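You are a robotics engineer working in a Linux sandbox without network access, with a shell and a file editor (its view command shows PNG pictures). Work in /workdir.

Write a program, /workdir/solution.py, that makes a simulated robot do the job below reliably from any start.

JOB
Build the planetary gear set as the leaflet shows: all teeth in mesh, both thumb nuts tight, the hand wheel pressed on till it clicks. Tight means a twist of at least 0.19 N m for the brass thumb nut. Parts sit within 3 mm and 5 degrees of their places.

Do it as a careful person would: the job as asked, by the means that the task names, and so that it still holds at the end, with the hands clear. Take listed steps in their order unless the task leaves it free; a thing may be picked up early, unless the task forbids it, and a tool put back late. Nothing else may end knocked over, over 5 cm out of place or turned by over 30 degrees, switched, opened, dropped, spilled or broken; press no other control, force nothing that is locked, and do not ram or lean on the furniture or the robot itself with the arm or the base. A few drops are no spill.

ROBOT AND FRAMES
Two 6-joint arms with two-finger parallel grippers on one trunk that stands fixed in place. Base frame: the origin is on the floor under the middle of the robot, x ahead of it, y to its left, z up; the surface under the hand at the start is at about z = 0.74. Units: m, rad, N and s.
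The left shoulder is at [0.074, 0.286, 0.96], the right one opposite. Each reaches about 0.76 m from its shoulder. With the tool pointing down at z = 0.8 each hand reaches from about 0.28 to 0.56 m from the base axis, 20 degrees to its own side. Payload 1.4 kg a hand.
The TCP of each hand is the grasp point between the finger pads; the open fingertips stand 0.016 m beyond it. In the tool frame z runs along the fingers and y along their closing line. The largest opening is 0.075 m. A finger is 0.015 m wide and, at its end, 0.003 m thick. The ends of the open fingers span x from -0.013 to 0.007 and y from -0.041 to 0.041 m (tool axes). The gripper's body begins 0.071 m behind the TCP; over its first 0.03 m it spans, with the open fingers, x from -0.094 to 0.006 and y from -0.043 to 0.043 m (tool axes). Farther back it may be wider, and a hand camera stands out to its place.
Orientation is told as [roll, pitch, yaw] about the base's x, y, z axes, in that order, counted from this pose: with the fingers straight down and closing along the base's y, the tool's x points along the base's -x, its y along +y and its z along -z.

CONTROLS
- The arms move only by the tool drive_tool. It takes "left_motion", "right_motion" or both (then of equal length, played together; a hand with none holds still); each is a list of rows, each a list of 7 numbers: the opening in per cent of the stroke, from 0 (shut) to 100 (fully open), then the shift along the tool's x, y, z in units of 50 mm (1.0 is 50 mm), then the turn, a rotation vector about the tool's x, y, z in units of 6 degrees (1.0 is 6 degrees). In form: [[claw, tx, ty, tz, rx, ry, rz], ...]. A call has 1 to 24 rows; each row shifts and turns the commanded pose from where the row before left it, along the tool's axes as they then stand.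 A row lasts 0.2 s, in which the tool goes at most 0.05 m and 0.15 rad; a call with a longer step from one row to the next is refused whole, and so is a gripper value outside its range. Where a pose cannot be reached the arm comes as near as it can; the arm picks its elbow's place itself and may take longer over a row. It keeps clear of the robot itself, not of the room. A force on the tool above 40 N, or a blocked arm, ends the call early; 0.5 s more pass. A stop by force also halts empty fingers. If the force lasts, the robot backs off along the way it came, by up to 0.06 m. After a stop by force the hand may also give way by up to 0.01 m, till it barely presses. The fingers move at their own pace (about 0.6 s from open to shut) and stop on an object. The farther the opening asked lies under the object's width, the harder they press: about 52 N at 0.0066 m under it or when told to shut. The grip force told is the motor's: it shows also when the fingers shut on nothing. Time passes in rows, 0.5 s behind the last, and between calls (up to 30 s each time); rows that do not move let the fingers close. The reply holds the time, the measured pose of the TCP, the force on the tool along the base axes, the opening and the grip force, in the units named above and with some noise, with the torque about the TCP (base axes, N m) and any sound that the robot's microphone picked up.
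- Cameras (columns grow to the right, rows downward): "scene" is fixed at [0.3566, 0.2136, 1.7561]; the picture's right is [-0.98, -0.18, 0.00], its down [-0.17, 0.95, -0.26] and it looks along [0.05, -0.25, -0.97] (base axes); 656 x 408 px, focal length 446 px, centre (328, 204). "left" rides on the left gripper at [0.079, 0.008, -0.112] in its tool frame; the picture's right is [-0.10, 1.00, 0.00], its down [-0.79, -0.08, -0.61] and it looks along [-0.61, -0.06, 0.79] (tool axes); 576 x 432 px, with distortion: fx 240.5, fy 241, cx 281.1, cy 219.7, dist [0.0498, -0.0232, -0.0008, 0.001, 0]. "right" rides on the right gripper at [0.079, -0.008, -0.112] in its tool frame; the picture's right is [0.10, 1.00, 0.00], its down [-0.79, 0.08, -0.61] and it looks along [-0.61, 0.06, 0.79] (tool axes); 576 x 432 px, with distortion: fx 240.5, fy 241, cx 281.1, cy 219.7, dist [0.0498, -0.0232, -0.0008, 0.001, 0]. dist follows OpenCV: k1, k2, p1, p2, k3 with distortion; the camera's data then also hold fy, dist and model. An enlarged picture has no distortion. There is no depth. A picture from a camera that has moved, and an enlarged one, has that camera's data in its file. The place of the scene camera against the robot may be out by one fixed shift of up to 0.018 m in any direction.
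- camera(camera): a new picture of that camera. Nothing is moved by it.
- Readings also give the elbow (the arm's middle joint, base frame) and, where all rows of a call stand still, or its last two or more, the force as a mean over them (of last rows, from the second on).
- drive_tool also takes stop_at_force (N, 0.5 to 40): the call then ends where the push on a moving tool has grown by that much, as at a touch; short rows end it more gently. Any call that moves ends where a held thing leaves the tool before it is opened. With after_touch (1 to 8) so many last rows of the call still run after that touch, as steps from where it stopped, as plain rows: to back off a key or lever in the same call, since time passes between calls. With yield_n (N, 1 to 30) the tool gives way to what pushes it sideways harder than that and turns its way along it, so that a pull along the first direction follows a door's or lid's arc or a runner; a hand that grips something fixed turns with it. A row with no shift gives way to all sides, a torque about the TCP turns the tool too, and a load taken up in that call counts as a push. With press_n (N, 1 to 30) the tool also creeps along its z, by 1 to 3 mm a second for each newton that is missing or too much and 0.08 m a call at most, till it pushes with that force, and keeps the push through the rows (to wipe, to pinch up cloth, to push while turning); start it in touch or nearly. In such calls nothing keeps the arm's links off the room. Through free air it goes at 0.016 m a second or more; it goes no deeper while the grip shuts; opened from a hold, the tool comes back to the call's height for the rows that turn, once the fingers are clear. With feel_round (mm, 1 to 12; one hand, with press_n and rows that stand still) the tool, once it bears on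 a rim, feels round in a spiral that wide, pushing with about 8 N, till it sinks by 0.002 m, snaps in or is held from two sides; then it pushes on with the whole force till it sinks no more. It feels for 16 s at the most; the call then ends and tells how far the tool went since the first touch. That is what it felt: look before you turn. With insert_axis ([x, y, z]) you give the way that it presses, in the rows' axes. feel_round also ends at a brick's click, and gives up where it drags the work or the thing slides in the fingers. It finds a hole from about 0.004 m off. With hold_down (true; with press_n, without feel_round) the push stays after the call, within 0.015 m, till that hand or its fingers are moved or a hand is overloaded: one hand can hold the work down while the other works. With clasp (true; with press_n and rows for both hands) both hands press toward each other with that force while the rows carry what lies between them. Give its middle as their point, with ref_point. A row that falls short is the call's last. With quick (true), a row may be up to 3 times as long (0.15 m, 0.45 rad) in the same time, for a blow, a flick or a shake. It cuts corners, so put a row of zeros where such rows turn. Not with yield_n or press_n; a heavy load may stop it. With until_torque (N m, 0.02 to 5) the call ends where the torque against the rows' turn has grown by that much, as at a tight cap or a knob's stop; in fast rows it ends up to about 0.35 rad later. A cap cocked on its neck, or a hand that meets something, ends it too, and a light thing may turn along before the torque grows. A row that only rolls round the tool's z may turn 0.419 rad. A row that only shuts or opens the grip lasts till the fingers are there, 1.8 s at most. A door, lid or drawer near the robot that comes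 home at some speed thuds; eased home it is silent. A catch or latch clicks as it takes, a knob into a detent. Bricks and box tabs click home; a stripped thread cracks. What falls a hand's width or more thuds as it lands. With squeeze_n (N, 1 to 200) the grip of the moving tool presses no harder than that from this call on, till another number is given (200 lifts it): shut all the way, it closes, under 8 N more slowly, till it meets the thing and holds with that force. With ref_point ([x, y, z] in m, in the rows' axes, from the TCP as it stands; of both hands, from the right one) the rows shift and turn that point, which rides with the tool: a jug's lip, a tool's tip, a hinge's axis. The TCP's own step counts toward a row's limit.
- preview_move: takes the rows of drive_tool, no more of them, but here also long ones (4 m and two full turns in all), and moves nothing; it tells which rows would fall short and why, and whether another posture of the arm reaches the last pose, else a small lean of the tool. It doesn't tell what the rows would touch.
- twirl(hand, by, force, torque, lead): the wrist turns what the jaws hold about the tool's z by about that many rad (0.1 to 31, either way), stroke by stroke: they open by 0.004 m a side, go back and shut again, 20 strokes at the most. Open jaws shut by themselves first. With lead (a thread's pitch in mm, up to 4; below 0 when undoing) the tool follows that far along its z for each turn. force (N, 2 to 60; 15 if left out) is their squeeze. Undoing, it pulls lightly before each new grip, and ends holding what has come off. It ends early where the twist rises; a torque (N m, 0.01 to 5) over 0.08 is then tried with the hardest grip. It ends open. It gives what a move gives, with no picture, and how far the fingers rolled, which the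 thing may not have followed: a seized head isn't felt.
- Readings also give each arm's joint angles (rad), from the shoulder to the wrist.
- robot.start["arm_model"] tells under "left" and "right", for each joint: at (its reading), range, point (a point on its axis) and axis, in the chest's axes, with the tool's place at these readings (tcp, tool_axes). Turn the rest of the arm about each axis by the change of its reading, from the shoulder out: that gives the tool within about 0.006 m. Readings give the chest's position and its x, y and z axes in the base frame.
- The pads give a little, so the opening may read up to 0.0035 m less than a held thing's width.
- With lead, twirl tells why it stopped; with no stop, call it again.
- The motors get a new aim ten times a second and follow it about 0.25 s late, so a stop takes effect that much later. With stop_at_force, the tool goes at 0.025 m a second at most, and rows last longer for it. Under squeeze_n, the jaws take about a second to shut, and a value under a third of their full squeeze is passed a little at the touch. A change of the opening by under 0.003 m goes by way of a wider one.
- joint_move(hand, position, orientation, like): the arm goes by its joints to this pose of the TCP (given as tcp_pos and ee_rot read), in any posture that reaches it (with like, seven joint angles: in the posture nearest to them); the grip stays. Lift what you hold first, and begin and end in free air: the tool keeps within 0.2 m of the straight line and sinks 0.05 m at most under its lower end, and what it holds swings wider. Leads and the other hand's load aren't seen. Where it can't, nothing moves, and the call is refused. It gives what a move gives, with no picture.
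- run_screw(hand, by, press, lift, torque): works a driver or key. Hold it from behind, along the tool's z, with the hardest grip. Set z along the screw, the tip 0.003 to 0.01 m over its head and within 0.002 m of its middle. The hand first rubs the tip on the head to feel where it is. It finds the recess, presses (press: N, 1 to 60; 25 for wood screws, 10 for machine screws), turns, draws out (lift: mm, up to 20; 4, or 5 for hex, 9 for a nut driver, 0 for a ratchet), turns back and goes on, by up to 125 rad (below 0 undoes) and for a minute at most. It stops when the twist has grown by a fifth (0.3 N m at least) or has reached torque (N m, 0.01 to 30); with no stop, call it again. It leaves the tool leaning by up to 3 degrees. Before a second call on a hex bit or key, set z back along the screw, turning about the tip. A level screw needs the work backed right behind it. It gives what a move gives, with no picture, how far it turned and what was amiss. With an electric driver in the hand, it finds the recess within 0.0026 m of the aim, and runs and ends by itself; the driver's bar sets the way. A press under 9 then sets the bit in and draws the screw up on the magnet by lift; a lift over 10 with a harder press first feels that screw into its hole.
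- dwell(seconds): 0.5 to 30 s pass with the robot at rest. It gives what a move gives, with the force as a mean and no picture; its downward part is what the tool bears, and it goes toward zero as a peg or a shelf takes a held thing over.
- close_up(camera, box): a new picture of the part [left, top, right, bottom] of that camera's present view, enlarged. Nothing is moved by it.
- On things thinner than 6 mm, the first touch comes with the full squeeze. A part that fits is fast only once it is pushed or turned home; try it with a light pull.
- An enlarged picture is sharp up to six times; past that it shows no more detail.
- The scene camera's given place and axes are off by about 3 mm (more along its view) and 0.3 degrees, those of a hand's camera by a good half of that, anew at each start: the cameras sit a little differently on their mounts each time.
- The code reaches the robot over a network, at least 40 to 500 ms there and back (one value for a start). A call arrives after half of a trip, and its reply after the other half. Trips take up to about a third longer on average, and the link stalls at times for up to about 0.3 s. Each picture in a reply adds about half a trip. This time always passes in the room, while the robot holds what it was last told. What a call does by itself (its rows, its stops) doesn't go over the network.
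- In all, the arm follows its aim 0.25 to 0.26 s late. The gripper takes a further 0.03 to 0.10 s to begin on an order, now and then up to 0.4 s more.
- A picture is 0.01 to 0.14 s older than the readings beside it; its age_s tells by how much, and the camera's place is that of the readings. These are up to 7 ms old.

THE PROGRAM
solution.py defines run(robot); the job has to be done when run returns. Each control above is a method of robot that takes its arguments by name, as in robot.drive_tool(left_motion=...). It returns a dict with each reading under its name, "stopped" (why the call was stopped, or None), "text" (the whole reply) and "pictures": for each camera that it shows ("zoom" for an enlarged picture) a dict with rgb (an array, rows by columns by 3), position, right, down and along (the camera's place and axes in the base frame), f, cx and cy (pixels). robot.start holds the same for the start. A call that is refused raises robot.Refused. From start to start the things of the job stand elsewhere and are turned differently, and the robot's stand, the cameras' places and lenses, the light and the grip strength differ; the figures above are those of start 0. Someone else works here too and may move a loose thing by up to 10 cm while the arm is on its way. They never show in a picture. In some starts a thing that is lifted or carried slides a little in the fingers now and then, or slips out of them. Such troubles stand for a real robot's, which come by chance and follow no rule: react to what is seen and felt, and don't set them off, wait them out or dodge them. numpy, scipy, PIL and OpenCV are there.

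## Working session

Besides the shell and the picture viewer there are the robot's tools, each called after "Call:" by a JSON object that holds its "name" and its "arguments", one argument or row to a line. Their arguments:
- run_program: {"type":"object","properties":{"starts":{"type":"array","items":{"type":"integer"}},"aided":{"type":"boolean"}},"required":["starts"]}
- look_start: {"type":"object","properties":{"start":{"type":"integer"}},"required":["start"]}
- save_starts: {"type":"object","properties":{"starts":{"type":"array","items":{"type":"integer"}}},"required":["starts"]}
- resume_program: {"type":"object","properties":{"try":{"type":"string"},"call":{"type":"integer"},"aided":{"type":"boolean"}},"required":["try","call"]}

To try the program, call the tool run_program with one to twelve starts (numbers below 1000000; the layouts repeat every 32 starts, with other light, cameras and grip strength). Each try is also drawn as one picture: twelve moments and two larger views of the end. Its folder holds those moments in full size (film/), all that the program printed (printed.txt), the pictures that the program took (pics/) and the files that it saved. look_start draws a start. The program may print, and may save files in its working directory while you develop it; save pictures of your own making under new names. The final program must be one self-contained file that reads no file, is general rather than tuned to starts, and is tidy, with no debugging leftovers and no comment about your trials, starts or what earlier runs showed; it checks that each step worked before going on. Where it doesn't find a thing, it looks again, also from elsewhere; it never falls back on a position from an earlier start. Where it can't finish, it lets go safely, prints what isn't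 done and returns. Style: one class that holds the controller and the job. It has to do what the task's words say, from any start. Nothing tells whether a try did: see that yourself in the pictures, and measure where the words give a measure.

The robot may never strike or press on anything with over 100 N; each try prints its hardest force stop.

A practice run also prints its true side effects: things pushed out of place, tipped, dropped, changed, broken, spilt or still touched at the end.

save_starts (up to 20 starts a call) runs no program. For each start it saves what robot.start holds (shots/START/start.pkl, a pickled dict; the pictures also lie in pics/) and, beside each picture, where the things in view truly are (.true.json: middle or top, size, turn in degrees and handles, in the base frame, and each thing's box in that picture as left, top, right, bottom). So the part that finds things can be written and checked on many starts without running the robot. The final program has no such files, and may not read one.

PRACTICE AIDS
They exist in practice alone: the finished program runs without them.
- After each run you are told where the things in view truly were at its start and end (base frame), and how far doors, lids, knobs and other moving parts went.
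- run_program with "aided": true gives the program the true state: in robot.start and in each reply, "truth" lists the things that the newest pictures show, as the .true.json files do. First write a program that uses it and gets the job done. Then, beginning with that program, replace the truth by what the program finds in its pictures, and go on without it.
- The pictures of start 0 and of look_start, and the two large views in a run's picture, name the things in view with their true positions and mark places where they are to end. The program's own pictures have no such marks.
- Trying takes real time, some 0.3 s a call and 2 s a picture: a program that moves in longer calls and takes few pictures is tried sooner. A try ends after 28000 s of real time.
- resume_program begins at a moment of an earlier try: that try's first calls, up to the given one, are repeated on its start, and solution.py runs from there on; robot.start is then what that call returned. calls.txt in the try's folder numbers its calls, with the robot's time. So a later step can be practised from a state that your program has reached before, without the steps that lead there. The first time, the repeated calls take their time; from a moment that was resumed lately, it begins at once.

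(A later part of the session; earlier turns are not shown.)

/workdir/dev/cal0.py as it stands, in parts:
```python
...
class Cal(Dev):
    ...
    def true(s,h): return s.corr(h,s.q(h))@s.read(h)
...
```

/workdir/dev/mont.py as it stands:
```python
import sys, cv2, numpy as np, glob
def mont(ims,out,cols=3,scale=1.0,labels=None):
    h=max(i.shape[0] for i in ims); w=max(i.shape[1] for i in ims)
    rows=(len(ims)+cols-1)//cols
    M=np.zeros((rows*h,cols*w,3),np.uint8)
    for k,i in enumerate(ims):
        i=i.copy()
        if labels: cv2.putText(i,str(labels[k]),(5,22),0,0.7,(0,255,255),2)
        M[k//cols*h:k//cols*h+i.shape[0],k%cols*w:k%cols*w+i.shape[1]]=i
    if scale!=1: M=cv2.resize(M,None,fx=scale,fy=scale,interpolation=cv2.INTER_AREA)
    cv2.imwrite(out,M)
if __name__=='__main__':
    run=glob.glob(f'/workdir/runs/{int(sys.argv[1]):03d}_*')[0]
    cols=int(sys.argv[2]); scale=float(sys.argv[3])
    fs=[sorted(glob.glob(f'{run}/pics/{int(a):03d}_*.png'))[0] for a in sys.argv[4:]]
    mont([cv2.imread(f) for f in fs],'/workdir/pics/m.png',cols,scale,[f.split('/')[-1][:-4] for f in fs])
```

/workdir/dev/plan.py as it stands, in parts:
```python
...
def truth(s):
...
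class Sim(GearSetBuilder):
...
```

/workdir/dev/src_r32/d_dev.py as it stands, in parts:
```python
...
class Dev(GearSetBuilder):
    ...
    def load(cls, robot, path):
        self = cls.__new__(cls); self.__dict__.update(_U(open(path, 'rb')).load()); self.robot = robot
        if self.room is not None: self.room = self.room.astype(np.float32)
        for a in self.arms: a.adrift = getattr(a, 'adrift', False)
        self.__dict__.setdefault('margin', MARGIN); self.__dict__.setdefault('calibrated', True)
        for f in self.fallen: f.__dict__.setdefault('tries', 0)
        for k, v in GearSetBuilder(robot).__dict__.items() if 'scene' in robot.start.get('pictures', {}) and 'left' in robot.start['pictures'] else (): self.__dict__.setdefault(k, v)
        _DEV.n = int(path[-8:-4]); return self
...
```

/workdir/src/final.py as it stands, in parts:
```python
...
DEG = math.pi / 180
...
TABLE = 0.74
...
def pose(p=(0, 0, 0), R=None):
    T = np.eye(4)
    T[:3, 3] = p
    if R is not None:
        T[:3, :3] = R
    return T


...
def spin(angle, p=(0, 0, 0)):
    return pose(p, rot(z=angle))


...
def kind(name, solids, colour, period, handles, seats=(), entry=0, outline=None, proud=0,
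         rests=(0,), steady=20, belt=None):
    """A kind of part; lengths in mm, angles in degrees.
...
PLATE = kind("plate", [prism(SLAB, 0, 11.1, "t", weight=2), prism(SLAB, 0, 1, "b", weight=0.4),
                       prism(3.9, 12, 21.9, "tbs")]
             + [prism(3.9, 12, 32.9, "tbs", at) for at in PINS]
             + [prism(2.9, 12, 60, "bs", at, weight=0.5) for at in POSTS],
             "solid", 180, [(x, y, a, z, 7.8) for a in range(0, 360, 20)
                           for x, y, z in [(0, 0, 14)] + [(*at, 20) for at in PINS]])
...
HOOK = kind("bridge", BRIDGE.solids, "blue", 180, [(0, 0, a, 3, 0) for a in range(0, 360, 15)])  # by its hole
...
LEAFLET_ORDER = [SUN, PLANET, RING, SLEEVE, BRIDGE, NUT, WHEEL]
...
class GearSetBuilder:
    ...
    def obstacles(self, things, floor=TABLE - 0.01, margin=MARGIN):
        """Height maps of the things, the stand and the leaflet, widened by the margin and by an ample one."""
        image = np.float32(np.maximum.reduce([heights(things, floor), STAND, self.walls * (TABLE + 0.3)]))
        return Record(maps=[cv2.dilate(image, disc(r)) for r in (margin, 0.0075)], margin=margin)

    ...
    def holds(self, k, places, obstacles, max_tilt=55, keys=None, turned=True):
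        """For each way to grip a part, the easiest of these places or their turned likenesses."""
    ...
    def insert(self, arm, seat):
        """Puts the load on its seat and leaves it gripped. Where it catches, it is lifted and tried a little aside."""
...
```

Call:
{"name": "run_program", "arguments": {
  "starts": [16,17,18,19,20,21,22,23,24,25,26,27],
  "aided": false
}}

```text
start 16: the program ran to its end; ended at 1459 s after 868 calls; force stops 0; side effects: none; picture: runs/033_start16/film.png
truly, at the start (base frame, m): gear plate middle [0.451, -0.025, 0.77], turned -90.0 degrees; sun gear middle [0.597, 0.146, 0.764], turned 138.0 degrees; planet gear middle [0.268, -0.242, 0.752], turned 137.0 degrees; planet gear middle [0.522, -0.234, 0.752], turned -118.0 degrees; planet gear middle [0.579, -0.141, 0.752], turned 40.0 degrees; planet gear middle [0.619, -0.033, 0.752], turned 89.0 degrees; ring gear middle [0.39, 0.295, 0.751], turned -112.0 degrees; spacer sleeve middle [0.383, 0.145, 0.754], turned 50.0 degrees; spacer sleeve middle [0.441, 0.114, 0.754], turned -124.0 degrees; gear bridge middle [0.326, 0.053, 0.744], turned -95.0 degrees; brass thumb nut middle [0.407, -0.265, 0.747], turned 96.0 degrees; brass thumb nut middle [0.656, -0.232, 0.747], turned 92.0 degrees; hand wheel middle [0.614, -0.294, 0.748], turned -110.0 degrees
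truly, at the end (base frame, m): gear plate middle [0.362, -0.023, 0.77], turned -90.0 degrees; sun gear middle [0.362, -0.024, 0.776], turned 119.0 degrees; planet gear middle [0.387, -0.049, 0.764], turned 136.0 degrees; planet gear middle [0.337, 0.002, 0.764], turned -133.0 degrees; planet gear middle [0.387, 0.002, 0.764], turned 76.0 degrees; planet gear middle [0.337, -0.049, 0.764], turned 137.0 degrees; ring gear middle [0.362, -0.024, 0.763], turned 171.0 degrees; spacer sleeve middle [0.363, -0.109, 0.766], turned 20.0 degrees; spacer sleeve middle [0.362, 0.062, 0.766], turned -153.0 degrees; gear bridge middle [0.362, -0.024, 0.784], turned -90.0 degrees; brass thumb nut middle [0.362, -0.109, 0.795], turned 98.0 degrees; brass thumb nut middle [0.362, 0.063, 0.795], turned 98.0 degrees; hand wheel middle [0.362, -0.024, 0.798], turned -67.0 degrees
The gear set is built.

start 17: the program ran to its end; ended at 1741 s after 971 calls; force stops 0; side effects: none; picture: runs/033_start17/film.png
truly, at the start (base frame, m): gear plate middle [0.53, -0.125, 0.77], turned -90.0 degrees; sun gear middle [0.347, 0.171, 0.764], turned -159.0 degrees; planet gear middle [0.452, -0.369, 0.752], turned 22.0 degrees; planet gear middle [0.496, -0.279, 0.752], turned -52.0 degrees; planet gear middle [0.683, -0.068, 0.752], turned 47.0 degrees; planet gear middle [0.577, -0.328, 0.752], turned -15.0 degrees; ring gear middle [0.555, 0.11, 0.751], turned -101.0 degrees; spacer sleeve middle [0.352, -0.016, 0.754], turned 158.0 degrees; spacer sleeve middle [0.42, 0.119, 0.754], turned 102.0 degrees; gear bridge middle [0.394, -0.2, 0.744], turned -99.0 degrees; brass thumb nut middle [0.558, -0.267, 0.747], turned -28.0 degrees; brass thumb nut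 middle [0.533, -0.409, 0.747], turned 121.0 degrees; hand wheel middle [0.662, -0.361, 0.748], turned 164.0 degrees
truly, at the end (base frame, m): gear plate middle [0.379, -0.035, 0.77], turned -88.0 degrees; planet gear middle [0.352, -0.011, 0.764], turned 80.0 degrees; planet gear middle [0.405, -0.06, 0.764], turned -13.0 degrees; planet gear middle [0.403, -0.009, 0.764], turned 108.0 degrees; planet gear middle [0.354, -0.061, 0.764], turned 19.0 degrees; ring gear middle [0.379, -0.035, 0.763], turned -97.0 degrees; spacer sleeve middle [0.382, -0.121, 0.766], turned 174.0 degrees; gear bridge middle [0.379, -0.034, 0.784], turned -88.0 degrees; brass thumb nut middle [0.376, 0.051, 0.795], turned 152.0 degrees; brass thumb nut middle [0.382, -0.121, 0.795], turned -140.0 degrees; hand wheel middle [0.379, -0.035, 0.798], turned -142.0 degrees
A step has failed: the spacer sleeve is not where it was.
The gear set is built.

start 18: the program ran to its end; ended at 24 s after 78 calls; force stops 0; side effects: none; picture: runs/033_start18/film.png
truly, at the start (base frame, m): gear plate middle [0.683, -0.061, 0.77], turned 89.0 degrees; sun gear middle [0.414, 0.271, 0.764], turned -47.0 degrees; planet gear middle [0.608, -0.318, 0.752], turned 51.0 degrees; planet gear middle [0.522, -0.281, 0.752], turned -73.0 degrees; planet gear middle [0.492, -0.35, 0.752], turned -98.0 degrees; planet gear middle [0.368, -0.24, 0.752], turned -5.0 degrees; ring gear middle [0.584, 0.229, 0.751], turned 47.0 degrees; spacer sleeve middle [0.373, 0.175, 0.754], turned 22.0 degrees; spacer sleeve middle [0.547, 0.054, 0.754], turned -161.0 degrees; gear bridge middle [0.412, 0.016, 0.744], turned 107.0 degrees; brass thumb nut middle [0.681, -0.301,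 0.747], turned -79.0 degrees; brass thumb nut middle [0.44, -0.139, 0.747], turned -57.0 degrees; hand wheel middle [0.521, -0.167, 0.748], turned -131.0 degrees
truly, at the end (base frame, m): gear plate middle [0.683, -0.061, 0.77], turned 89.0 degrees; sun gear middle [0.414, 0.271, 0.764], turned -47.0 degrees; planet gear middle [0.608, -0.318, 0.752], turned 51.0 degrees; planet gear middle [0.522, -0.281, 0.752], turned -73.0 degrees; planet gear middle [0.492, -0.35, 0.752], turned -98.0 degrees; planet gear middle [0.368, -0.24, 0.752], turned -5.0 degrees; ring gear middle [0.584, 0.229, 0.751], turned 47.0 degrees; spacer sleeve middle [0.373, 0.175, 0.754], turned 22.0 degrees; spacer sleeve middle [0.547, 0.054, 0.754], turned -161.0 degrees; gear bridge middle [0.412, 0.016, 0.744], turned 107.0 degrees; brass thumb nut middle [0.681, -0.301, 0.747], turned -79.0 degrees; brass thumb nut middle [0.44, -0.139, 0.747], turned -57.0 degrees; hand wheel middle [0.521, -0.167, 0.748], turned -131.0 degrees
A step has failed: the plate is not in view.
A step has failed: the plate is not in view.
A step has failed: the plate is not in view.
A step has failed: the plate is not in view.
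A step has failed: the plate is not in view.
A step has failed: the plate is not in view.
A step has failed: the plate is not in view.
A step has failed: the plate is not in view.
A step has failed: the plate is not in view.
A step has failed: the plate is not in view.
A step has failed: the plate is not in view.
A step has failed: the plate is not in view.
A step has failed: the plate is not in view.
A step has failed: the plate is not in view.
A step has failed: the plate is not in view.
A step has failed: the plate is not in view.
A step has failed: the plate is not in view.
A step has failed: the plate is not in view.
A step has failed: the plate is not in view.
A step has failed: the plate is not in view.
A step has failed: the plate is not in view.
A step has failed: the plate is not in view.
A step has failed: the plate is not in view.
A step has failed: the plate is not in view.
A step has failed: the plate is not in view.
Not done: 1 x sun gear to be fitted, 4 x planet gear to be fitted, 1 x ring gear to be fitted, 2 x spacer sleeve to be fitted, 1 x bridge to be fitted, 2 x thumb nut to be fitted, 1 x hand wheel to be fitted

start 19: the program ran to its end; ended at 1752 s after 894 calls; force stops 0; side effects: none; picture: runs/033_start19/film.png
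truly, at the start (base frame, m): gear plate middle [0.48, -0.025, 0.77], turned -90.0 degrees; sun gear middle [0.303, 0.183, 0.764], turned 91.0 degrees; planet gear middle [0.528, -0.228, 0.752], turned -22.0 degrees; planet gear middle [0.645, -0.138, 0.752], turned -175.0 degrees; planet gear middle [0.614, -0.071, 0.752], turned 166.0 degrees; planet gear middle [0.531, -0.302, 0.752], turned 116.0 degrees; ring gear middle [0.528, 0.344, 0.751], turned -96.0 degrees; spacer sleeve middle [0.357, 0.188, 0.754], turned 99.0 degrees; spacer sleeve middle [0.588, 0.082, 0.754], turned 156.0 degrees; gear bridge middle [0.309, 0.026, 0.744], turned 135.0 degrees; brass thumb nut middle [0.281, -0.156, 0.747], turned 90.0 degrees; brass thumb nut middle [0.604, 0.01, 0.747], turned 170.0 degrees; hand wheel middle [0.314, -0.334, 0.748], turned 75.0 degrees
truly, at the end (base frame, m): gear plate middle [0.41, 0.007, 0.77], turned -75.0 degrees; sun gear middle [0.41, 0.007, 0.776], turned 44.0 degrees; planet gear middle [0.392, -0.025, 0.764], turned 90.0 degrees; planet gear middle [0.441, -0.011, 0.764], turned -119.0 degrees; planet gear middle [0.428, 0.038, 0.764], turned -179.0 degrees; planet gear middle [0.379, 0.025, 0.764], turned -150.0 degrees; ring gear middle [0.41, 0.007, 0.763], turned -145.0 degrees; spacer sleeve middle [0.431, -0.077, 0.766], turned 129.0 degrees; gear bridge middle [0.41, 0.007, 0.784], turned 104.0 degrees; brass thumb nut middle [0.431, -0.076, 0.795], turned 53.0 degrees; brass thumb nut middle [0.388, 0.09, 0.795], turned 131.0 degrees; hand wheel middle [0.41, 0.007, 0.798], turned 50.0 degrees
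A step has failed: the spacer sleeve is not where it was.
The gear set is built.

start 20: the program ran to its end; ended at 1837 s after 1112 calls; force stops 0; side effects: none; picture: runs/033_start20/film.png
truly, at the start (base frame, m): gear plate middle [0.533, 0.072, 0.77], turned -73.0 degrees; sun gear middle [0.412, 0.35, 0.764], turned 151.0 degrees; planet gear middle [0.395, -0.132, 0.752], turned -46.0 degrees; planet gear middle [0.568, -0.223, 0.752], turned -100.0 degrees; planet gear middle [0.333, 0.13, 0.752], turned -10.0 degrees; planet gear middle [0.459, -0.203, 0.752], turned -68.0 degrees; ring gear middle [0.575, 0.351, 0.751], turned 131.0 degrees; spacer sleeve middle [0.451, 0.262, 0.754], turned -103.0 degrees; spacer sleeve middle [0.513, 0.219, 0.754], turned 103.0 degrees; gear bridge middle [0.397, 0.017, 0.744], turned -91.0 degrees; brass thumb nut middle [0.708, -0.033, 0.747], turned -129.0 degrees; brass thumb nut middle [0.618, -0.081, 0.747], turned 70.0 degrees; hand wheel middle [0.674, -0.167, 0.748], turned 112.0 degrees
truly, at the end (base frame, m): gear plate middle [0.396, 0.023, 0.77], turned -83.0 degrees; sun gear middle [0.396, 0.023, 0.776], turned 97.0 degrees; planet gear middle [0.374, -0.005, 0.764], turned -6.0 degrees; planet gear middle [0.424, 0.001, 0.764], turned 22.0 degrees; planet gear middle [0.418, 0.051, 0.764], turned -38.0 degrees; planet gear middle [0.367, 0.045, 0.764], turned 25.0 degrees; ring gear middle [0.396, 0.023, 0.763], turned 118.0 degrees; spacer sleeve middle [0.385, 0.109, 0.766], turned -155.0 degrees; spacer sleeve middle [0.407, -0.062, 0.766], turned 81.0 degrees; gear bridge middle [0.396, 0.023, 0.784], turned -83.0 degrees; brass thumb nut middle [0.708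, -0.033, 0.747], turned -129.0 degrees; brass thumb nut middle [0.407, -0.062, 0.795], turned 68.0 degrees; hand wheel middle [0.674, -0.167, 0.748], turned 112.0 degrees
A step has failed: the planet gear is not where it was.
A step has failed: the planet gear cannot be made out in the fingers.
A step has failed: the thumb nut cannot be gripped as it lies.
A step has failed: the thumb nut cannot be gripped as it lies.
A step has failed: the thumb nut cannot be gripped as it lies.
A step has failed: the thumb nut cannot be gripped as it lies.
A step has failed: the thumb nut cannot be gripped as it lies.
A step has failed: the thumb nut cannot be gripped as it lies.
A step has failed: the thumb nut cannot be gripped as it lies.
A step has failed: the thumb nut cannot be gripped as it lies.
A step has failed: no thumb nut is to be found.
A step has failed: no thumb nut is to be found.
A step has failed: no thumb nut is to be found.
A step has failed: no thumb nut is to be found.
A step has failed: no thumb nut is to be found.
A step has failed: no thumb nut is to be found.
A step has failed: no thumb nut is to be found.
A step has failed: no thumb nut is to be found.
A step has failed: the thumb nut cannot be gripped as it lies.
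A step has failed: no thumb nut is to be found.
A step has failed: no thumb nut is to be found.
A step has failed: no thumb nut is to be found.
A step has failed: no thumb nut is to be found.
A step has failed: no thumb nut is to be found.
A step has failed: no thumb nut is to be found.
Not done: 1 x thumb nut to be fitted, 1 x hand wheel to be fitted

start 21: the program ran to its end; ended at 1643 s after 861 calls; force stops 0; side effects: none; picture: runs/033_start21/film.png
truly, at the start (base frame, m): gear plate middle [0.48, -0.025, 0.77], turned -90.0 degrees; sun gear middle [0.273, 0.131, 0.764], turned -154.0 degrees; planet gear middle [0.332, 0.01, 0.752], turned -136.0 degrees; planet gear middle [0.429, -0.203, 0.752], turned 154.0 degrees; planet gear middle [0.518, -0.212, 0.752], turned -58.0 degrees; planet gear middle [0.599, -0.189, 0.752], turned 163.0 degrees; ring gear middle [0.5, 0.181, 0.751], turned -4.0 degrees; spacer sleeve middle [0.307, 0.077, 0.754], turned -66.0 degrees; spacer sleeve middle [0.373, 0.238, 0.754], turned 5.0 degrees; gear bridge middle [0.257, -0.084, 0.744], turned -91.0 degrees; brass thumb nut middle [0.345, -0.32, 0.747], turned -17.0 degrees; brass thumb nut middle [0.368, -0.244, 0.747], turned -7.0 degrees; hand wheel middle [0.612, 0.078, 0.748], turned 93.0 degrees; gear set leaflet middle [0.77, -0.075, 0.873], turned -85.0 degrees
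truly, at the end (base frame, m): gear plate middle [0.414, -0.006, 0.77], turned -88.0 degrees; planet gear middle [0.388, 0.018, 0.764], turned -73.0 degrees; planet gear middle [0.39, -0.033, 0.764], turned 108.0 degrees; planet gear middle [0.44, -0.031, 0.764], turned -44.0 degrees; planet gear middle [0.438, 0.02, 0.764], turned -164.0 degrees; ring gear middle [0.414, -0.007, 0.763], turned -58.0 degrees; gear bridge middle [0.414, -0.006, 0.784], turned -88.0 degrees; brass thumb nut middle [0.411, 0.079, 0.795], turned -100.0 degrees; brass thumb nut middle [0.417, -0.092, 0.795], turned -21.0 degrees; hand wheel middle [0.414, -0.007, 0.798], turned -14.0 degrees
The gear set is built.

start 22: the program ran to its end; ended at 1491 s after 894 calls; force stops 0; side effects: none; picture: runs/033_start22/film.png
truly, at the start (base frame, m): gear plate middle [0.475, -0.017, 0.77], turned -90.0 degrees; sun gear middle [0.337, 0.111, 0.764], turned 80.0 degrees; planet gear middle [0.429, 0.144, 0.752], turned -2.0 degrees; planet gear middle [0.31, -0.25, 0.752], turned 2.0 degrees; planet gear middle [0.455, -0.228, 0.752], turned 162.0 degrees; planet gear middle [0.611, -0.11, 0.752], turned 116.0 degrees; ring gear middle [0.395, 0.336, 0.751], turned 57.0 degrees; spacer sleeve middle [0.528, 0.144, 0.754], turned -86.0 degrees; spacer sleeve middle [0.598, 0.137, 0.754], turned -172.0 degrees; gear bridge middle [0.307, -0.029, 0.744], turned 50.0 degrees; brass thumb nut middle [0.641, -0.265, 0.747], turned -87.0 degrees; brass thumb nut middle [0.352, -0.166, 0.747], turned -34.0 degrees; hand wheel middle [0.522, -0.22, 0.748], turned 11.0 degrees
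truly, at the end (base frame, m): gear plate middle [0.378, -0.008, 0.77], turned -76.0 degrees; sun gear middle [0.377, -0.008, 0.776], turned 75.0 degrees; planet gear middle [0.396, 0.023, 0.764], turned -32.0 degrees; planet gear middle [0.347, 0.01, 0.764], turned 27.0 degrees; planet gear middle [0.408, -0.027, 0.764], turned 179.0 degrees; planet gear middle [0.359, -0.039, 0.764], turned 148.0 degrees; ring gear middle [0.378, -0.008, 0.763], turned -6.0 degrees; spacer sleeve middle [0.357, 0.075, 0.766], turned 138.0 degrees; spacer sleeve middle [0.398, -0.092, 0.766], turned 157.0 degrees; gear bridge middle [0.377, -0.008, 0.784], turned 104.0 degrees; brass thumb nut middle [0.357, 0.075, 0.795], turned -71.0 degrees; brass thumb nut middle [0.398, -0.092, 0.795], turned -64.0 degrees; hand wheel middle [0.377, -0.008, 0.798], turned 101.0 degrees
The gear set is built.

start 23: the program ran to its end; ended at 1405 s after 862 calls; force stops 0; side effects: none; picture: runs/033_start23/film.png
truly, at the start (base frame, m): gear plate middle [0.49, 0.097, 0.77], turned -104.0 degrees; sun gear middle [0.215, 0.304, 0.764], turned -11.0 degrees; planet gear middle [0.24, -0.202, 0.752], turned 91.0 degrees; planet gear middle [0.568, -0.142, 0.752], turned 9.0 degrees; planet gear middle [0.317, -0.167, 0.752], turned -23.0 degrees; planet gear middle [0.437, -0.197, 0.752], turned -174.0 degrees; ring gear middle [0.334, 0.325, 0.751], turned 6.0 degrees; spacer sleeve middle [0.321, -0.111, 0.754], turned 141.0 degrees; spacer sleeve middle [0.209, 0.164, 0.754], turned -95.0 degrees; gear bridge middle [0.281, 0.092, 0.744], turned -96.0 degrees; brass thumb nut middle [0.403, -0.122, 0.747], turned -58.0 degrees; brass thumb nut middle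 [0.34, 0.003, 0.747], turned 11.0 degrees; hand wheel middle [0.464, -0.126, 0.748], turned -75.0 degrees
truly, at the end (base frame, m): gear plate middle [0.41, 0.029, 0.77], turned -114.0 degrees; sun gear middle [0.41, 0.028, 0.776], turned 6.0 degrees; planet gear middle [0.397, 0.062, 0.764], turned 140.0 degrees; planet gear middle [0.443, 0.042, 0.764], turned 22.0 degrees; planet gear middle [0.376, 0.016, 0.764], turned -40.0 degrees; planet gear middle [0.423, -0.005, 0.764], turned -68.0 degrees; ring gear middle [0.41, 0.029, 0.763], turned 6.0 degrees; spacer sleeve middle [0.375, -0.05, 0.766], turned 148.0 degrees; gear bridge middle [0.41, 0.029, 0.784], turned 66.0 degrees; brass thumb nut middle [0.375, -0.05, 0.795], turned -85.0 degrees; brass thumb nut middle [0.445, 0.107, 0.795], turned -6.0 degrees; hand wheel middle [0.41, 0.028, 0.798], turned -142.0 degrees; red fuse middle [0.497, 0.774, 0.756], turned -90.0 degrees
The gear set is built.

start 24: the program ran to its end; ended at 1556 s after 860 calls; force stops 0; side effects: none; picture: runs/033_start24/film.png
truly, at the start (base frame, m): gear plate middle [0.461, 0.109, 0.77], turned -88.0 degrees; sun gear middle [0.259, 0.191, 0.764], turned 28.0 degrees; planet gear middle [0.564, -0.104, 0.752], turned -120.0 degrees; planet gear middle [0.587, -0.193, 0.752], turned -85.0 degrees; planet gear middle [0.425, -0.124, 0.752], turned -44.0 degrees; planet gear middle [0.354, -0.1, 0.752], turned -80.0 degrees; ring gear middle [0.44, 0.318, 0.751], turned 108.0 degrees; spacer sleeve middle [0.507, 0.491, 0.754], turned -51.0 degrees; spacer sleeve middle [0.27, 0.281, 0.754], turned 111.0 degrees; gear bridge middle [0.32, 0.063, 0.744], turned -90.0 degrees;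 brass thumb nut middle [0.601, 0.026, 0.747], turned -125.0 degrees; brass thumb nut middle [0.288, -0.184, 0.747], turned 172.0 degrees; hand wheel middle [0.626, 0.113, 0.748], turned -167.0 degrees
truly, at the end (base frame, m): gear plate middle [0.381, 0.053, 0.77], turned -90.0 degrees; sun gear middle [0.381, 0.053, 0.776], turned 30.0 degrees; planet gear middle [0.407, 0.028, 0.764], turned -104.0 degrees; planet gear middle [0.407, 0.078, 0.764], turned -45.0 degrees; planet gear middle [0.356, 0.027, 0.764], turned -104.0 degrees; planet gear middle [0.356, 0.078, 0.764], turned 17.0 degrees; ring gear middle [0.381, 0.052, 0.763], turned 31.0 degrees; spacer sleeve middle [0.382, -0.033, 0.766], turned -96.0 degrees; gear bridge middle [0.381, 0.052, 0.784], turned -90.0 degrees; brass thumb nut middle [0.381, 0.139, 0.795], turned -162.0 degrees; brass thumb nut middle [0.382, -0.033, 0.795], turned 136.0 degrees; hand wheel middle [0.381, 0.053, 0.798], turned 164.0 degrees
The gear set is built.

start 25: the program ran to its end; ended at 1443 s after 854 calls; force stops 0; side effects: none; picture: runs/033_start25/film.png
truly, at the start (base frame, m): gear plate middle [0.497, 0.007, 0.77], turned 104.0 degrees; sun gear middle [0.573, 0.169, 0.764], turned 118.0 degrees; planet gear middle [0.351, -0.217, 0.752], turned 65.0 degrees; planet gear middle [0.254, -0.113, 0.752], turned -67.0 degrees; planet gear middle [0.427, -0.201, 0.752], turned 115.0 degrees; planet gear middle [0.615, -0.216, 0.752], turned -62.0 degrees; ring gear middle [0.409, 0.351, 0.751], turned -51.0 degrees; spacer sleeve middle [0.289, 0.229, 0.754], turned 172.0 degrees; spacer sleeve middle [0.393, 0.204, 0.754], turned -62.0 degrees; gear bridge middle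 [0.289, 0.04, 0.744], turned 69.0 degrees; brass thumb nut middle [0.251, -0.248, 0.747], turned 99.0 degrees; brass thumb nut middle [0.602, -0.146, 0.747], turned 109.0 degrees; hand wheel middle [0.519, -0.151, 0.748], turned 5.0 degrees
truly, at the end (base frame, m): gear plate middle [0.399, 0.006, 0.77], turned 103.0 degrees; sun gear middle [0.399, 0.006, 0.776], turned 104.0 degrees; planet gear middle [0.369, 0.025, 0.764], turned 86.0 degrees; planet gear middle [0.418, 0.037, 0.764], turned -2.0 degrees; planet gear middle [0.38, -0.024, 0.764], turned 86.0 degrees; planet gear middle [0.429, -0.013, 0.764], turned -33.0 degrees; ring gear middle [0.399, 0.006, 0.763], turned -127.0 degrees; spacer sleeve middle [0.417, -0.078, 0.766], turned -95.0 degrees; gear bridge middle [0.399, 0.007, 0.784], turned 102.0 degrees; brass thumb nut middle [0.418, -0.078, 0.795], turned 32.0 degrees; brass thumb nut middle [0.38, 0.09, 0.795], turned 111.0 degrees; hand wheel middle [0.399, 0.006, 0.798], turned 177.0 degrees
The gear set is built.

start 26: the program ran to its end; ended at 1482 s after 919 calls; force stops 0; side effects: none; picture: runs/033_start26/film.png
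truly, at the start (base frame, m): gear plate middle [0.556, -0.054, 0.77], turned -102.0 degrees; sun gear middle [0.392, 0.188, 0.764], turned -91.0 degrees; planet gear middle [0.402, -0.262, 0.752], turned -20.0 degrees; planet gear middle [0.71, -0.32, 0.752], turned -140.0 degrees; planet gear middle [0.581, -0.263, 0.752], turned 3.0 degrees; planet gear middle [0.458, -0.342, 0.752], turned -141.0 degrees; ring gear middle [0.539, 0.179, 0.751], turned -172.0 degrees; spacer sleeve middle [0.411, 0.116, 0.754], turned -2.0 degrees; spacer sleeve middle [0.423, 0.296, 0.754], turned -73.0 degrees; gear bridge middle [0.334, -0.005, 0.744], turned -90.0 degrees; brass thumb nut middle [0.428, 0.045, 0.747], turned 22.0 degrees; brass thumb nut middle [0.64, -0.289, 0.747], turned 110.0 degrees; hand wheel middle [0.358, -0.336, 0.748], turned 62.0 degrees
truly, at the end (base frame, m): gear plate middle [0.377, -0.023, 0.77], turned -115.0 degrees; planet gear middle [0.39, -0.057, 0.764], turned -7.0 degrees; planet gear middle [0.411, -0.011, 0.764], turned -158.0 degrees; planet gear middle [0.344, -0.036, 0.764], turned -7.0 degrees; planet gear middle [0.365, 0.01, 0.764], turned -97.0 degrees; ring gear middle [0.377, -0.023, 0.763], turned 126.0 degrees; spacer sleeve middle [0.413, 0.055, 0.766], turned -71.0 degrees; gear bridge middle [0.377, -0.023, 0.784], turned -115.0 degrees; brass thumb nut middle [0.413, 0.055, 0.795], turned 38.0 degrees; brass thumb nut middle [0.342, -0.101, 0.795], turned 116.0 degrees; hand wheel middle [0.377, -0.023, 0.798], turned 114.0 degrees
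The gear set is built.

start 27: the program ran to its end; ended at 1636 s after 960 calls; force stops 0; side effects: none; picture: runs/033_start27/film.png
truly, at the start (base frame, m): gear plate middle [0.58, -0.088, 0.77], turned 93.0 degrees; sun gear middle [0.464, 0.319, 0.764], turned -42.0 degrees; planet gear middle [0.356, -0.277, 0.752], turned -41.0 degrees; planet gear middle [0.28, -0.337, 0.752], turned 4.0 degrees; planet gear middle [0.341, -0.171, 0.752], turned -36.0 degrees; planet gear middle [0.555, -0.257, 0.752], turned 121.0 degrees; ring gear middle [0.501, 0.157, 0.751], turned 23.0 degrees; spacer sleeve middle [0.454, -0.026, 0.754], turned 130.0 degrees; spacer sleeve middle [0.285, 0.136, 0.754], turned 0.0 degrees; gear bridge middle [0.338, -0.02, 0.744], turned -114.0 degrees; brass thumb nut middle [0.459, -0.094, 0.747], turned 139.0 degrees; brass thumb nut middle [0.291, -0.252, 0.747], turned -76.0 degrees; hand wheel middle [0.464, -0.319, 0.748], turned 84.0 degrees; red fuse middle [0.547, 0.674, 0.756], turned -90.0 degrees; fuse rack middle [0.575, 0.65, 0.746], turned -90.0 degrees
truly, at the end (base frame, m): gear plate middle [0.388, -0.008, 0.77], turned 92.0 degrees; sun gear middle [0.388, -0.008, 0.776], turned -149.0 degrees; planet gear middle [0.414, -0.033, 0.764], turned -12.0 degrees; planet gear middle [0.364, -0.034, 0.764], turned 109.0 degrees; planet gear middle [0.362, 0.016, 0.764], turned -12.0 degrees; planet gear middle [0.413, 0.018, 0.764], turned 167.0 degrees; ring gear middle [0.388, -0.008, 0.763], turned -18.0 degrees; spacer sleeve middle [0.391, -0.094, 0.766], turned 149.0 degrees; spacer sleeve middle [0.386, 0.078, 0.766], turned -29.0 degrees; gear bridge middle [0.388,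 -0.008, 0.784], turned -88.0 degrees; brass thumb nut middle [0.385, 0.078, 0.795], turned 44.0 degrees; brass thumb nut middle [0.391, -0.094, 0.795], turned -93.0 degrees; hand wheel middle [0.388, -0.008, 0.798], turned 141.0 degrees
A step has failed: the spacer sleeve is not where it was.
A step has failed: the right hand has lost its hold.
The gear set is built.
```

```bash
cd /workdir; ls runs/033_start18 runs/033_start18/pics | head -30; ls runs/033_start20/pics | tail -12
```

```text
runs/033_start18:
calls.txt
film
film.png
pics
printed.txt
solution.py

runs/033_start18/pics:
000_left.json
000_left.png
000_right.json
000_right.png
000_scene.json
000_scene.png
004_zoom.json
004_zoom.png
005_zoom.json
005_zoom.png
006_zoom.json
006_zoom.png
007_zoom.json
007_zoom.png
008_zoom.json
008_zoom.png
009_zoom.json
009_zoom.png
010_zoom.json
010_zoom.png
011_zoom.json
985_zoom.json
985_zoom.png
988_zoom.json
988_zoom.png
993_zoom.json
993_zoom.png
994_zoom.json
994_zoom.png
995_zoom.json
995_zoom.png
998_zoom.json
998_zoom.png
```

View /workdir/runs/033_start20/film.png

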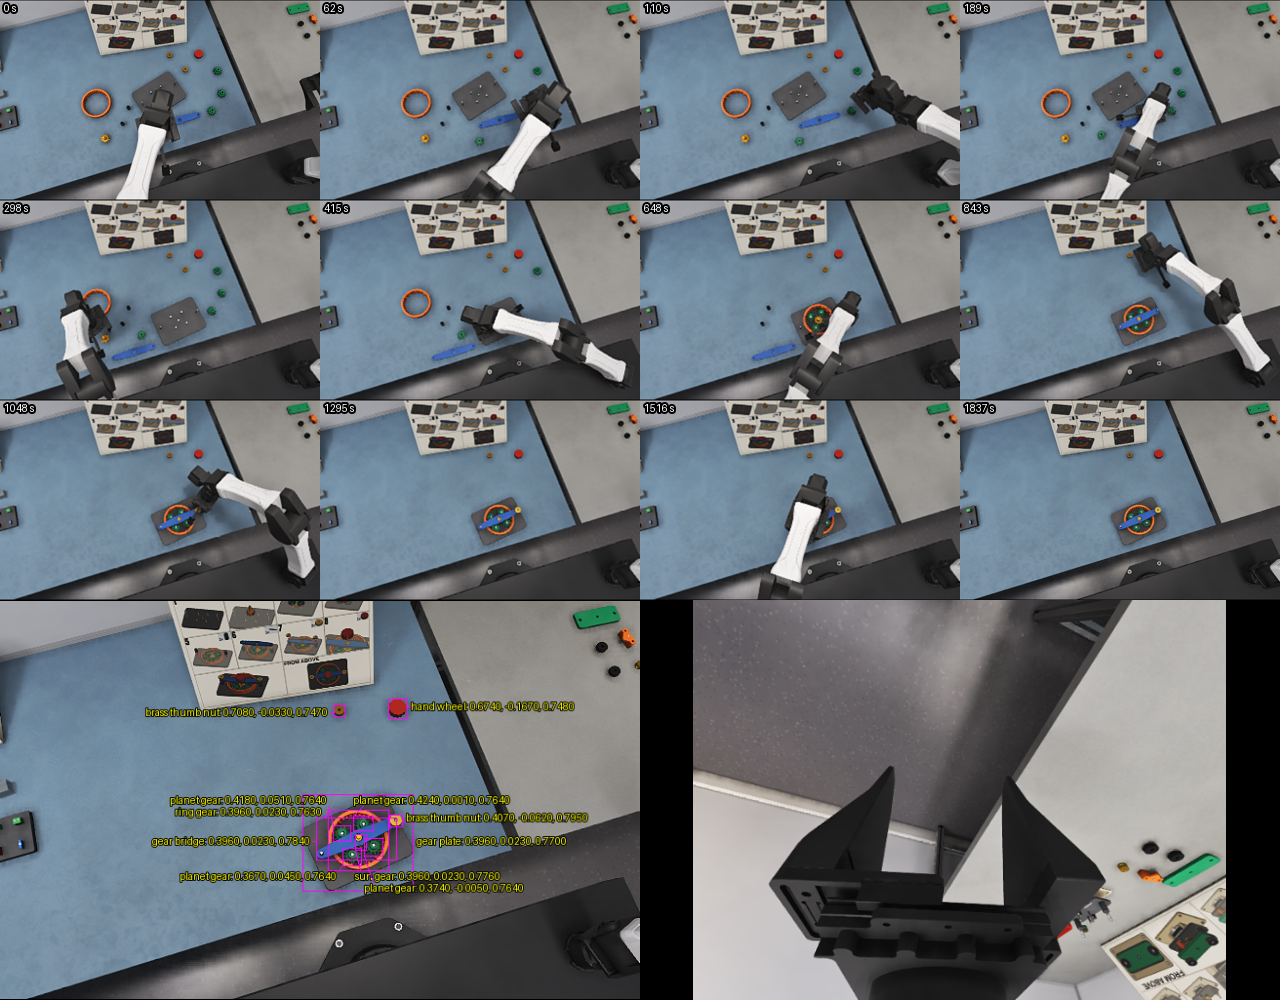

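Call:
{"name": "save_starts", "arguments": {
  "starts": [16,17,18,19,20,21,22,23,24,25,26,27,50,52,82,84]
}}

```text
shots/16: start.pkl, pics/000_scene.true.json, pics/000_right.true.json, pics/000_left.true.json
shots/17: start.pkl, pics/000_scene.true.json, pics/000_right.true.json, pics/000_left.true.json
shots/18: start.pkl, pics/000_scene.true.json, pics/000_right.true.json, pics/000_left.true.json
shots/19: start.pkl, pics/000_scene.true.json, pics/000_right.true.json, pics/000_left.true.json
shots/20: start.pkl, pics/000_scene.true.json, pics/000_right.true.json, pics/000_left.true.json
shots/21: start.pkl, pics/000_scene.true.json, pics/000_right.true.json, pics/000_left.true.json
shots/22: start.pkl, pics/000_scene.true.json, pics/000_right.true.json, pics/000_left.true.json
shots/23: start.pkl, pics/000_scene.true.json, pics/000_right.true.json, pics/000_left.true.json
shots/24: start.pkl, pics/000_scene.true.json, pics/000_right.true.json, pics/000_left.true.json
shots/25: start.pkl, pics/000_scene.true.json, pics/000_right.true.json, pics/000_left.true.json
shots/26: start.pkl, pics/000_scene.true.json, pics/000_right.true.json, pics/000_left.true.json
shots/27: start.pkl, pics/000_scene.true.json, pics/000_right.true.json, pics/000_left.true.json
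shots/50: start.pkl, pics/000_scene.true.json, pics/000_right.true.json, pics/000_left.true.json
shots/52: start.pkl, pics/000_scene.true.json, pics/000_right.true.json, pics/000_left.true.json
shots/82: start.pkl, pics/000_scene.true.json, pics/000_right.true.json, pics/000_left.true.json
shots/84: start.pkl, pics/000_scene.true.json, pics/000_right.true.json, pics/000_left.true.json
```

```bash
cd /workdir; sed -n 40,120p dev/plan.py; python3 - <<'EOF'
import json,glob
for s in (18,20,52,84,21):
    for f in sorted(glob.glob(f'/workdir/shots/{s}/pics/*.true.json')):
        j=json.load(open(f)); L=j if isinstance(j,list) else j.get('things',j)
        for t in L:
            if 'leaflet' in t['name'] or (s==20 and 'nut' in t['name']): print(s,f[-20:],t)
import pickle
for s in (18,20,52,84,50,82):
    st=pickle.load(open(f'/workdir/shots/{s}/start.pkl','rb')); print(s,st['chest position'],st['pictures']['scene']['position'])
EOF
```

```text
            if rows is None: continue
            H=heights([t for t in self.things() if t is not getattr(self,'dragging',0)],TABLE-0.01)
            for r in rows:
                self.t+=0.2; r=np.array(r)
                assert np.linalg.norm(r[1:4])<=(3 if a.get('quick') else 1) and np.linalg.norm(r[4:])*6*DEG<=(0.45 if a.get('quick') else 0.15)
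                arm.real=arm.real@pose(r[1:4]*0.05,rot(*r[4:]*6*DEG))
                q=inverse(arm.base,arm.real)
                if ((q<JOINT_STOPS[0]-0.015)|(q>JOINT_STOPS[1]+0.015)).any(): self.notes.append(f'limit {arm.name} {q.round(2)} in {self.acts[-1:]}')
                P=apply(arm.real,np.vstack([arm.body,finger_points(self.width(arm) if arm.opening==0 else arm.opening)]))
                if (lookup(cv2.erode(self.walls,disc(0.004)),P)>0).any(): self.notes.append(f'wall {arm.name} in {self.acts[-1:]}')
                if (lookup(STAND,P)>P[:,2]).any(): self.notes.append(f'trunk {arm.name} {(P[(lookup(STAND,P)-P[:,2]).argmax()]*1e3).round()} in {self.acts[-1:]}')
                if arm.opening and arm.load is None and (lookup(H,P)>P[:,2]+MM).any(): self.notes.append(f'hit {arm.name} {(apply(inv(arm.real),P[(lookup(H,P)-P[:,2]).argmax()])*1e3).round()} w {arm.opening*1e3:.0f} z {arm.real[2,3]*1e3:.0f} by {(lookup(H,P)-P[:,2]).max()*1e3:.0f} in {self.acts[-1:]}')
            M=arm.real[:3,:3]@DOWN
            T=arm.real if not a.get('push_') else arm.real
            rep.update({arm.name+'_tcp_pos':T[:3,3],arm.name+'_ee_rot':[math.atan2(M[2,1],M[2,2]),-math.asin(M[2,0]),heading(M)],arm.name+'_gripper_width':arm.opening or self.gripw,arm.name+'_moment':[0,0,0]})
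        self.state.update(rep); self.clicks+=1; return rep
    def drive(self,arm,path,*a,push=0,**k): return super().drive(arm,path,*a,**k)
    def pair(self,*a):
        p=super().pair(*a)
        if p: self.gripw=p.width; self.last=p
        return p
    def survey(self): self.park(*self.arms); self.pics+=3; self.t+=2
    def see_plate(self,arm): self.pics+=1; self.t+=0.3; return Record(kind=PLATE,pose=self.plate.pose)
    def see_part(self,arm,part,reach): self.pics+=1; self.t+=0.3
    def see_load(self,arm,needed=True): self.pics+=1; self.t+=0.3; return True
    def sits(self,arm,n): self.pics+=2; return True
    def resync(self,arm): arm.adrift=False
    def tighten(self,nut):
        self.acts.append('tighten'); self.gripw=0.026; self.n=0; super().tighten(nut); self.acts[-1]+=f':{self.trial[1:]}/{self.span:.1f}'
    def stroke(self,arm,nut,end,**k):
        super().stroke(arm,nut,end,**k); self.n+=end; self.span=end; return self.n>40
    def pick(self,part,targets):
        self.acts.append(part.kind.name.split()[0]); p=super().pick(part,targets); self.acts[-1]+=f':{p.arm.name[0]}{p.key[2]}/{p.cost:.0f}'; return p
    def put_down(self,arm,place): super().put_down(arm,place); self.loose[-1].score=1; self.acts[-1]='('+self.acts[-1]+')'
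    def drag(self,*a):
        self.acts.append('DRAG'+a[1].name+str((a[2][:2]*1e3).round())); self.dragging=a[0]; super().drag(*a); self.dragging=0; self.acts[-1]+=f':{self.last.arm.name[0]}{self.last.key[2]}'
def trial(s,shift=(0,0)):
    d=Sim(s,shift=shift); d.calibrated=True; d.patches={k.name:0 for k in LEAFLET_ORDER}; t0=time.process_time(); res='LOOP'
    try:
        for i in range(40):
            if d.step(): res='ok'; break
    except RuntimeError as e: res='FAIL '+str(e)
    print(s,res,f't={d.t:.0f} pics={d.pics} cpu={time.process_time()-t0:.0f}',mm(d.plate.pose),' '.join(d.acts))
    seen=[]
    for n in d.notes:
        key=n.split()[0]+n.split(' in ')[-1]
        if key not in seen: seen.append(key); print('     ',n)
    sys.stdout.flush(); return d
if __name__=='__main__':
    for s in sys.argv[1:]: trial(int(s))
20 s/000_left.true.json {'name': 'brass thumb nut', 'centre': [0.708, -0.033, 0.747], 'size': [0.026, 0.026, 0.014], 'yaw': -129.0, 'tilt': 0, 'foot_top_z': [0.74, 0.754], 'box': [228, 292, 240, 302]}
20 s/000_left.true.json {'name': 'brass thumb nut', 'centre': [0.618, -0.081, 0.747], 'size': [0.026, 0.026, 0.014], 'yaw': 70.0, 'tilt': 0, 'foot_top_z': [0.74, 0.754]}
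20 /000_right.true.json {'name': 'brass thumb nut', 'centre': [0.708, -0.033, 0.747], 'size': [0.026, 0.026, 0.014], 'yaw': -129.0, 'tilt': 0, 'foot_top_z': [0.74, 0.754], 'box': [426, 323, 440, 332]}
20 /000_right.true.json {'name': 'brass thumb nut', 'centre': [0.618, -0.081, 0.747], 'size': [0.026, 0.026, 0.014], 'yaw': 70.0, 'tilt': 0, 'foot_top_z': [0.74, 0.754]}
20 /000_scene.true.json {'name': 'brass thumb nut', 'centre': [0.708, -0.033, 0.747], 'size': [0.026, 0.026, 0.014], 'yaw': -129.0, 'tilt': 0, 'foot_top_z': [0.74, 0.754], 'box': [342, 106, 353, 118]}
20 /000_scene.true.json {'name': 'brass thumb nut', 'centre': [0.618, -0.081, 0.747], 'size': [0.026, 0.026, 0.014], 'yaw': 70.0, 'tilt': 0, 'foot_top_z': [0.74, 0.754], 'box': [374, 135, 386, 147]}
21 s/000_left.true.json {'name': 'gear set leaflet', 'centre': [0.77, -0.075, 0.873], 'size': [0.42, 0.193, 0.265], 'yaw': -85.0, 'tilt': 0, 'foot_top_z': [0.74, 1.005], 'box': [74, 288, 295, 452]}
21 /000_right.true.json {'name': 'gear set leaflet', 'centre': [0.77, -0.075, 0.873], 'size': [0.42, 0.193, 0.265], 'yaw': -85.0, 'tilt': 0, 'foot_top_z': [0.74, 1.005], 'box': [223, 268, 471, 452]}
21 /000_scene.true.json {'name': 'gear set leaflet', 'centre': [0.77, -0.075, 0.873], 'size': [0.42, 0.193, 0.265], 'yaw': -85.0, 'tilt': 0, 'foot_top_z': [0.74, 1.005], 'box': [373, 0, 630, 242]}
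18 [0.0, -0.0002, 0.9599] [0.309  0.0742 1.8028]
20 [-0.0001, 0.0, 0.9598] [0.2211 0.1552 1.8189]
52 [-0.0002, -0.0001, 0.9601] [0.3999 0.4201 1.7154]
84 [-0.0, 0.0002, 0.96] [0.1364 0.2198 2.0776]
50 [-0.0, 0.0, 0.9598] [0.3609 0.0094 1.8177]
82 [0.0001, 0.0001, 0.96] [0.3502 0.1913 1.7774]
```

```bash
cd /workdir; cat > /tmp/m.py <<'EOF'
import sys; sys.path.insert(0,'/workdir/dev')
import cv2
from mont import mont
ims=[cv2.imread(f'/workdir/shots/{s}/pics/000_{c}.png') for s in (18,20) for c in ('scene','right')]
ims=[cv2.resize(i,(640,int(640*i.shape[0]/i.shape[1]))) for i in ims]
mont(ims,'/workdir/pics/m.png',2,1.0,['18','18','20','20'])
EOF
python3 /tmp/m.py
```

```text
(no output)
```

View /workdir/pics/m.png

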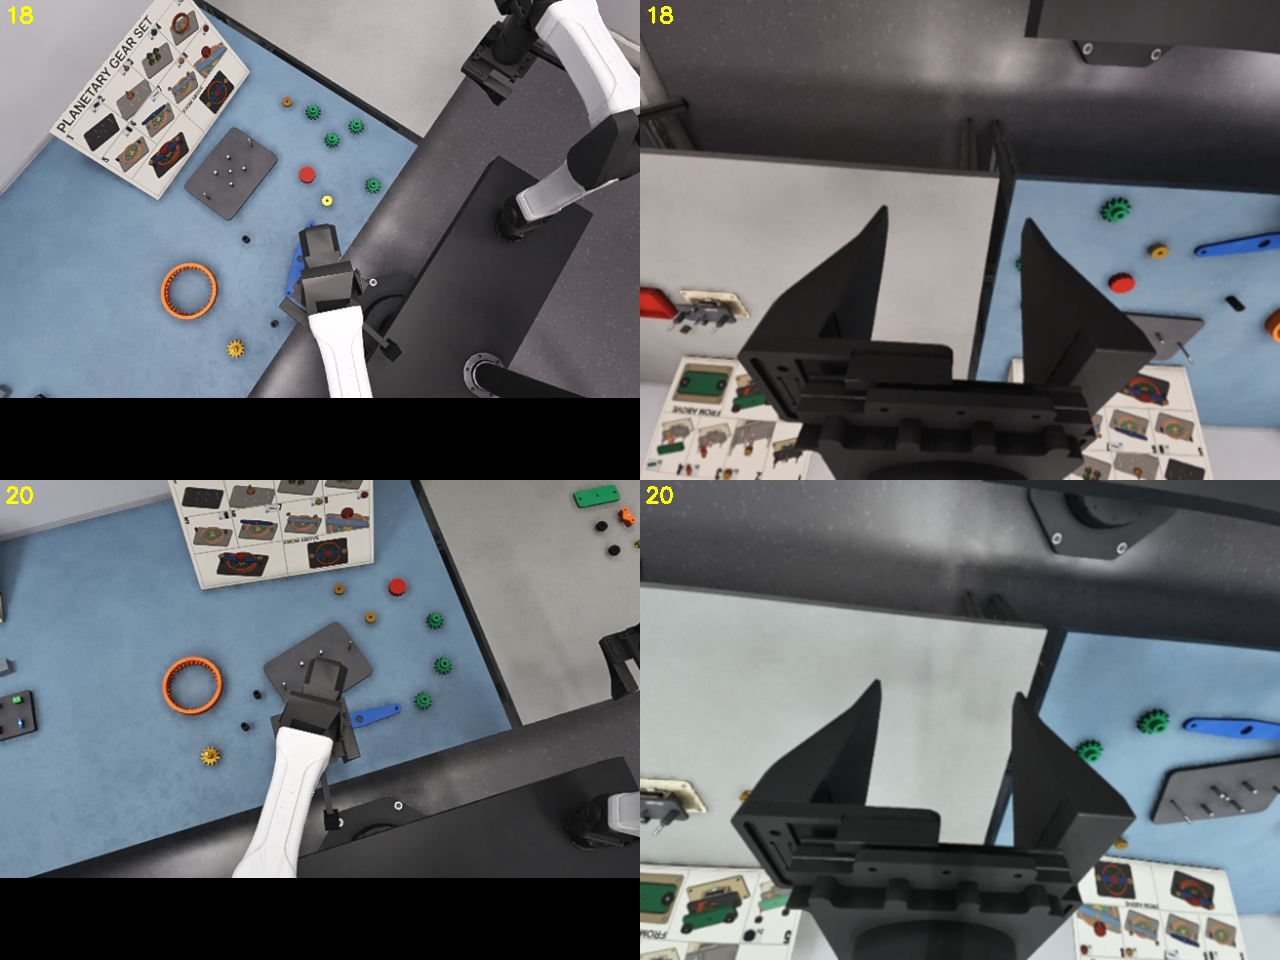

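```bash
cd /workdir; cat > /tmp/r.py <<'EOF'
import sys; sys.path.insert(0,'/workdir/dev')
from plan import *
rows=[]
for s in range(28):
    try: T=truth(s)
    except Exception as e: print(s,e); continue
    for t in T:
        p=t.pose[:3,3]; r=min(math.hypot(p[0]-0.06,p[1]-0.3*sd) for sd in(1,-1))
        rows.append((r,s,t.kind.name,p[:2].round(3).tolist(),round(min(math.hypot(p[0]-0.074,p[1]-0.286*sd,0.21) for sd in(1,-1)),3)))
for r in sorted(rows,reverse=True)[:22]: print(f'{r[0]:.3f}',*r[1:])
d=Sim(0); d.walls[:]=0; ob=d.obstacles([])
for k in LEAFLET_ORDER+[PLATE,HOOK]:
    out={}
    for r in np.arange(0.6,0.76,0.002):
        P=spin(0.3,[0.06+r*math.cos(0.3),-0.3+r*math.sin(0.3),TABLE])
        for key in d.holds(k,[P@spin(a*DEG) for a in ((0,5,10) if k.radius<0.05 else (0,90))],ob,keys=[(1,h,t) for h in range(len(k.handles)) for t in (45,50,55)][:18]): out[key[2]]=round(r,3)
    print(k.name,out)
EOF
python3 /tmp/r.py
```

```text
0.701 20 thumb nut [0.708, -0.033] 0.714
0.680 10 hand wheel [0.68, -0.021] 0.694
0.676 10 planet gear [0.712, -0.121] 0.692
0.667 18 plate [0.683, -0.061] 0.682
0.665 17 planet gear [0.683, -0.068] 0.68
0.654 3 planet gear [0.714, -0.291] 0.674
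0.651 11 sun gear [0.659, 0.045] 0.667
0.650 26 planet gear [0.71, -0.32] 0.671
0.645 2 bridge [0.648, 0.035] 0.661
0.639 6 hand wheel [0.682, -0.153] 0.657
0.635 11 hand wheel [0.667, -0.115] 0.652
0.630 14 thumb nut [0.643, -0.06] 0.647
0.628 20 hand wheel [0.674, -0.167] 0.647
0.621 18 thumb nut [0.681, -0.301] 0.642
0.619 16 planet gear [0.619, -0.033] 0.637
0.618 9 plate [0.609, -0.017] 0.635
0.616 19 thumb nut [0.604, 0.01] 0.633
0.609 13 planet gear [0.653, -0.161] 0.628
0.608 0 planet gear [0.668, -0.292] 0.63
0.607 19 planet gear [0.645, -0.138] 0.626
0.606 24 thumb nut [0.601, 0.026] 0.624
0.606 3 spacer sleeve [0.631, 0.097] 0.625
sun gear {45: np.float64(0.664), 50: np.float64(0.684), 55: np.float64(0.708)}
planet gear {45: np.float64(0.666), 50: np.float64(0.686), 55: np.float64(0.708)}
ring gear {45: np.float64(0.68), 50: np.float64(0.698), 55: np.float64(0.72)}
spacer sleeve {45: np.float64(0.666), 50: np.float64(0.686), 55: np.float64(0.708)}
bridge {45: np.float64(0.692), 50: np.float64(0.712)}
thumb nut {45: np.float64(0.668), 50: np.float64(0.686)}
hand wheel {45: np.float64(0.668), 50: np.float64(0.686)}
plate {45: np.float64(0.69), 50: np.float64(0.71), 55: np.float64(0.732)}
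bridge {45: np.float64(0.668), 50: np.float64(0.686)}
```

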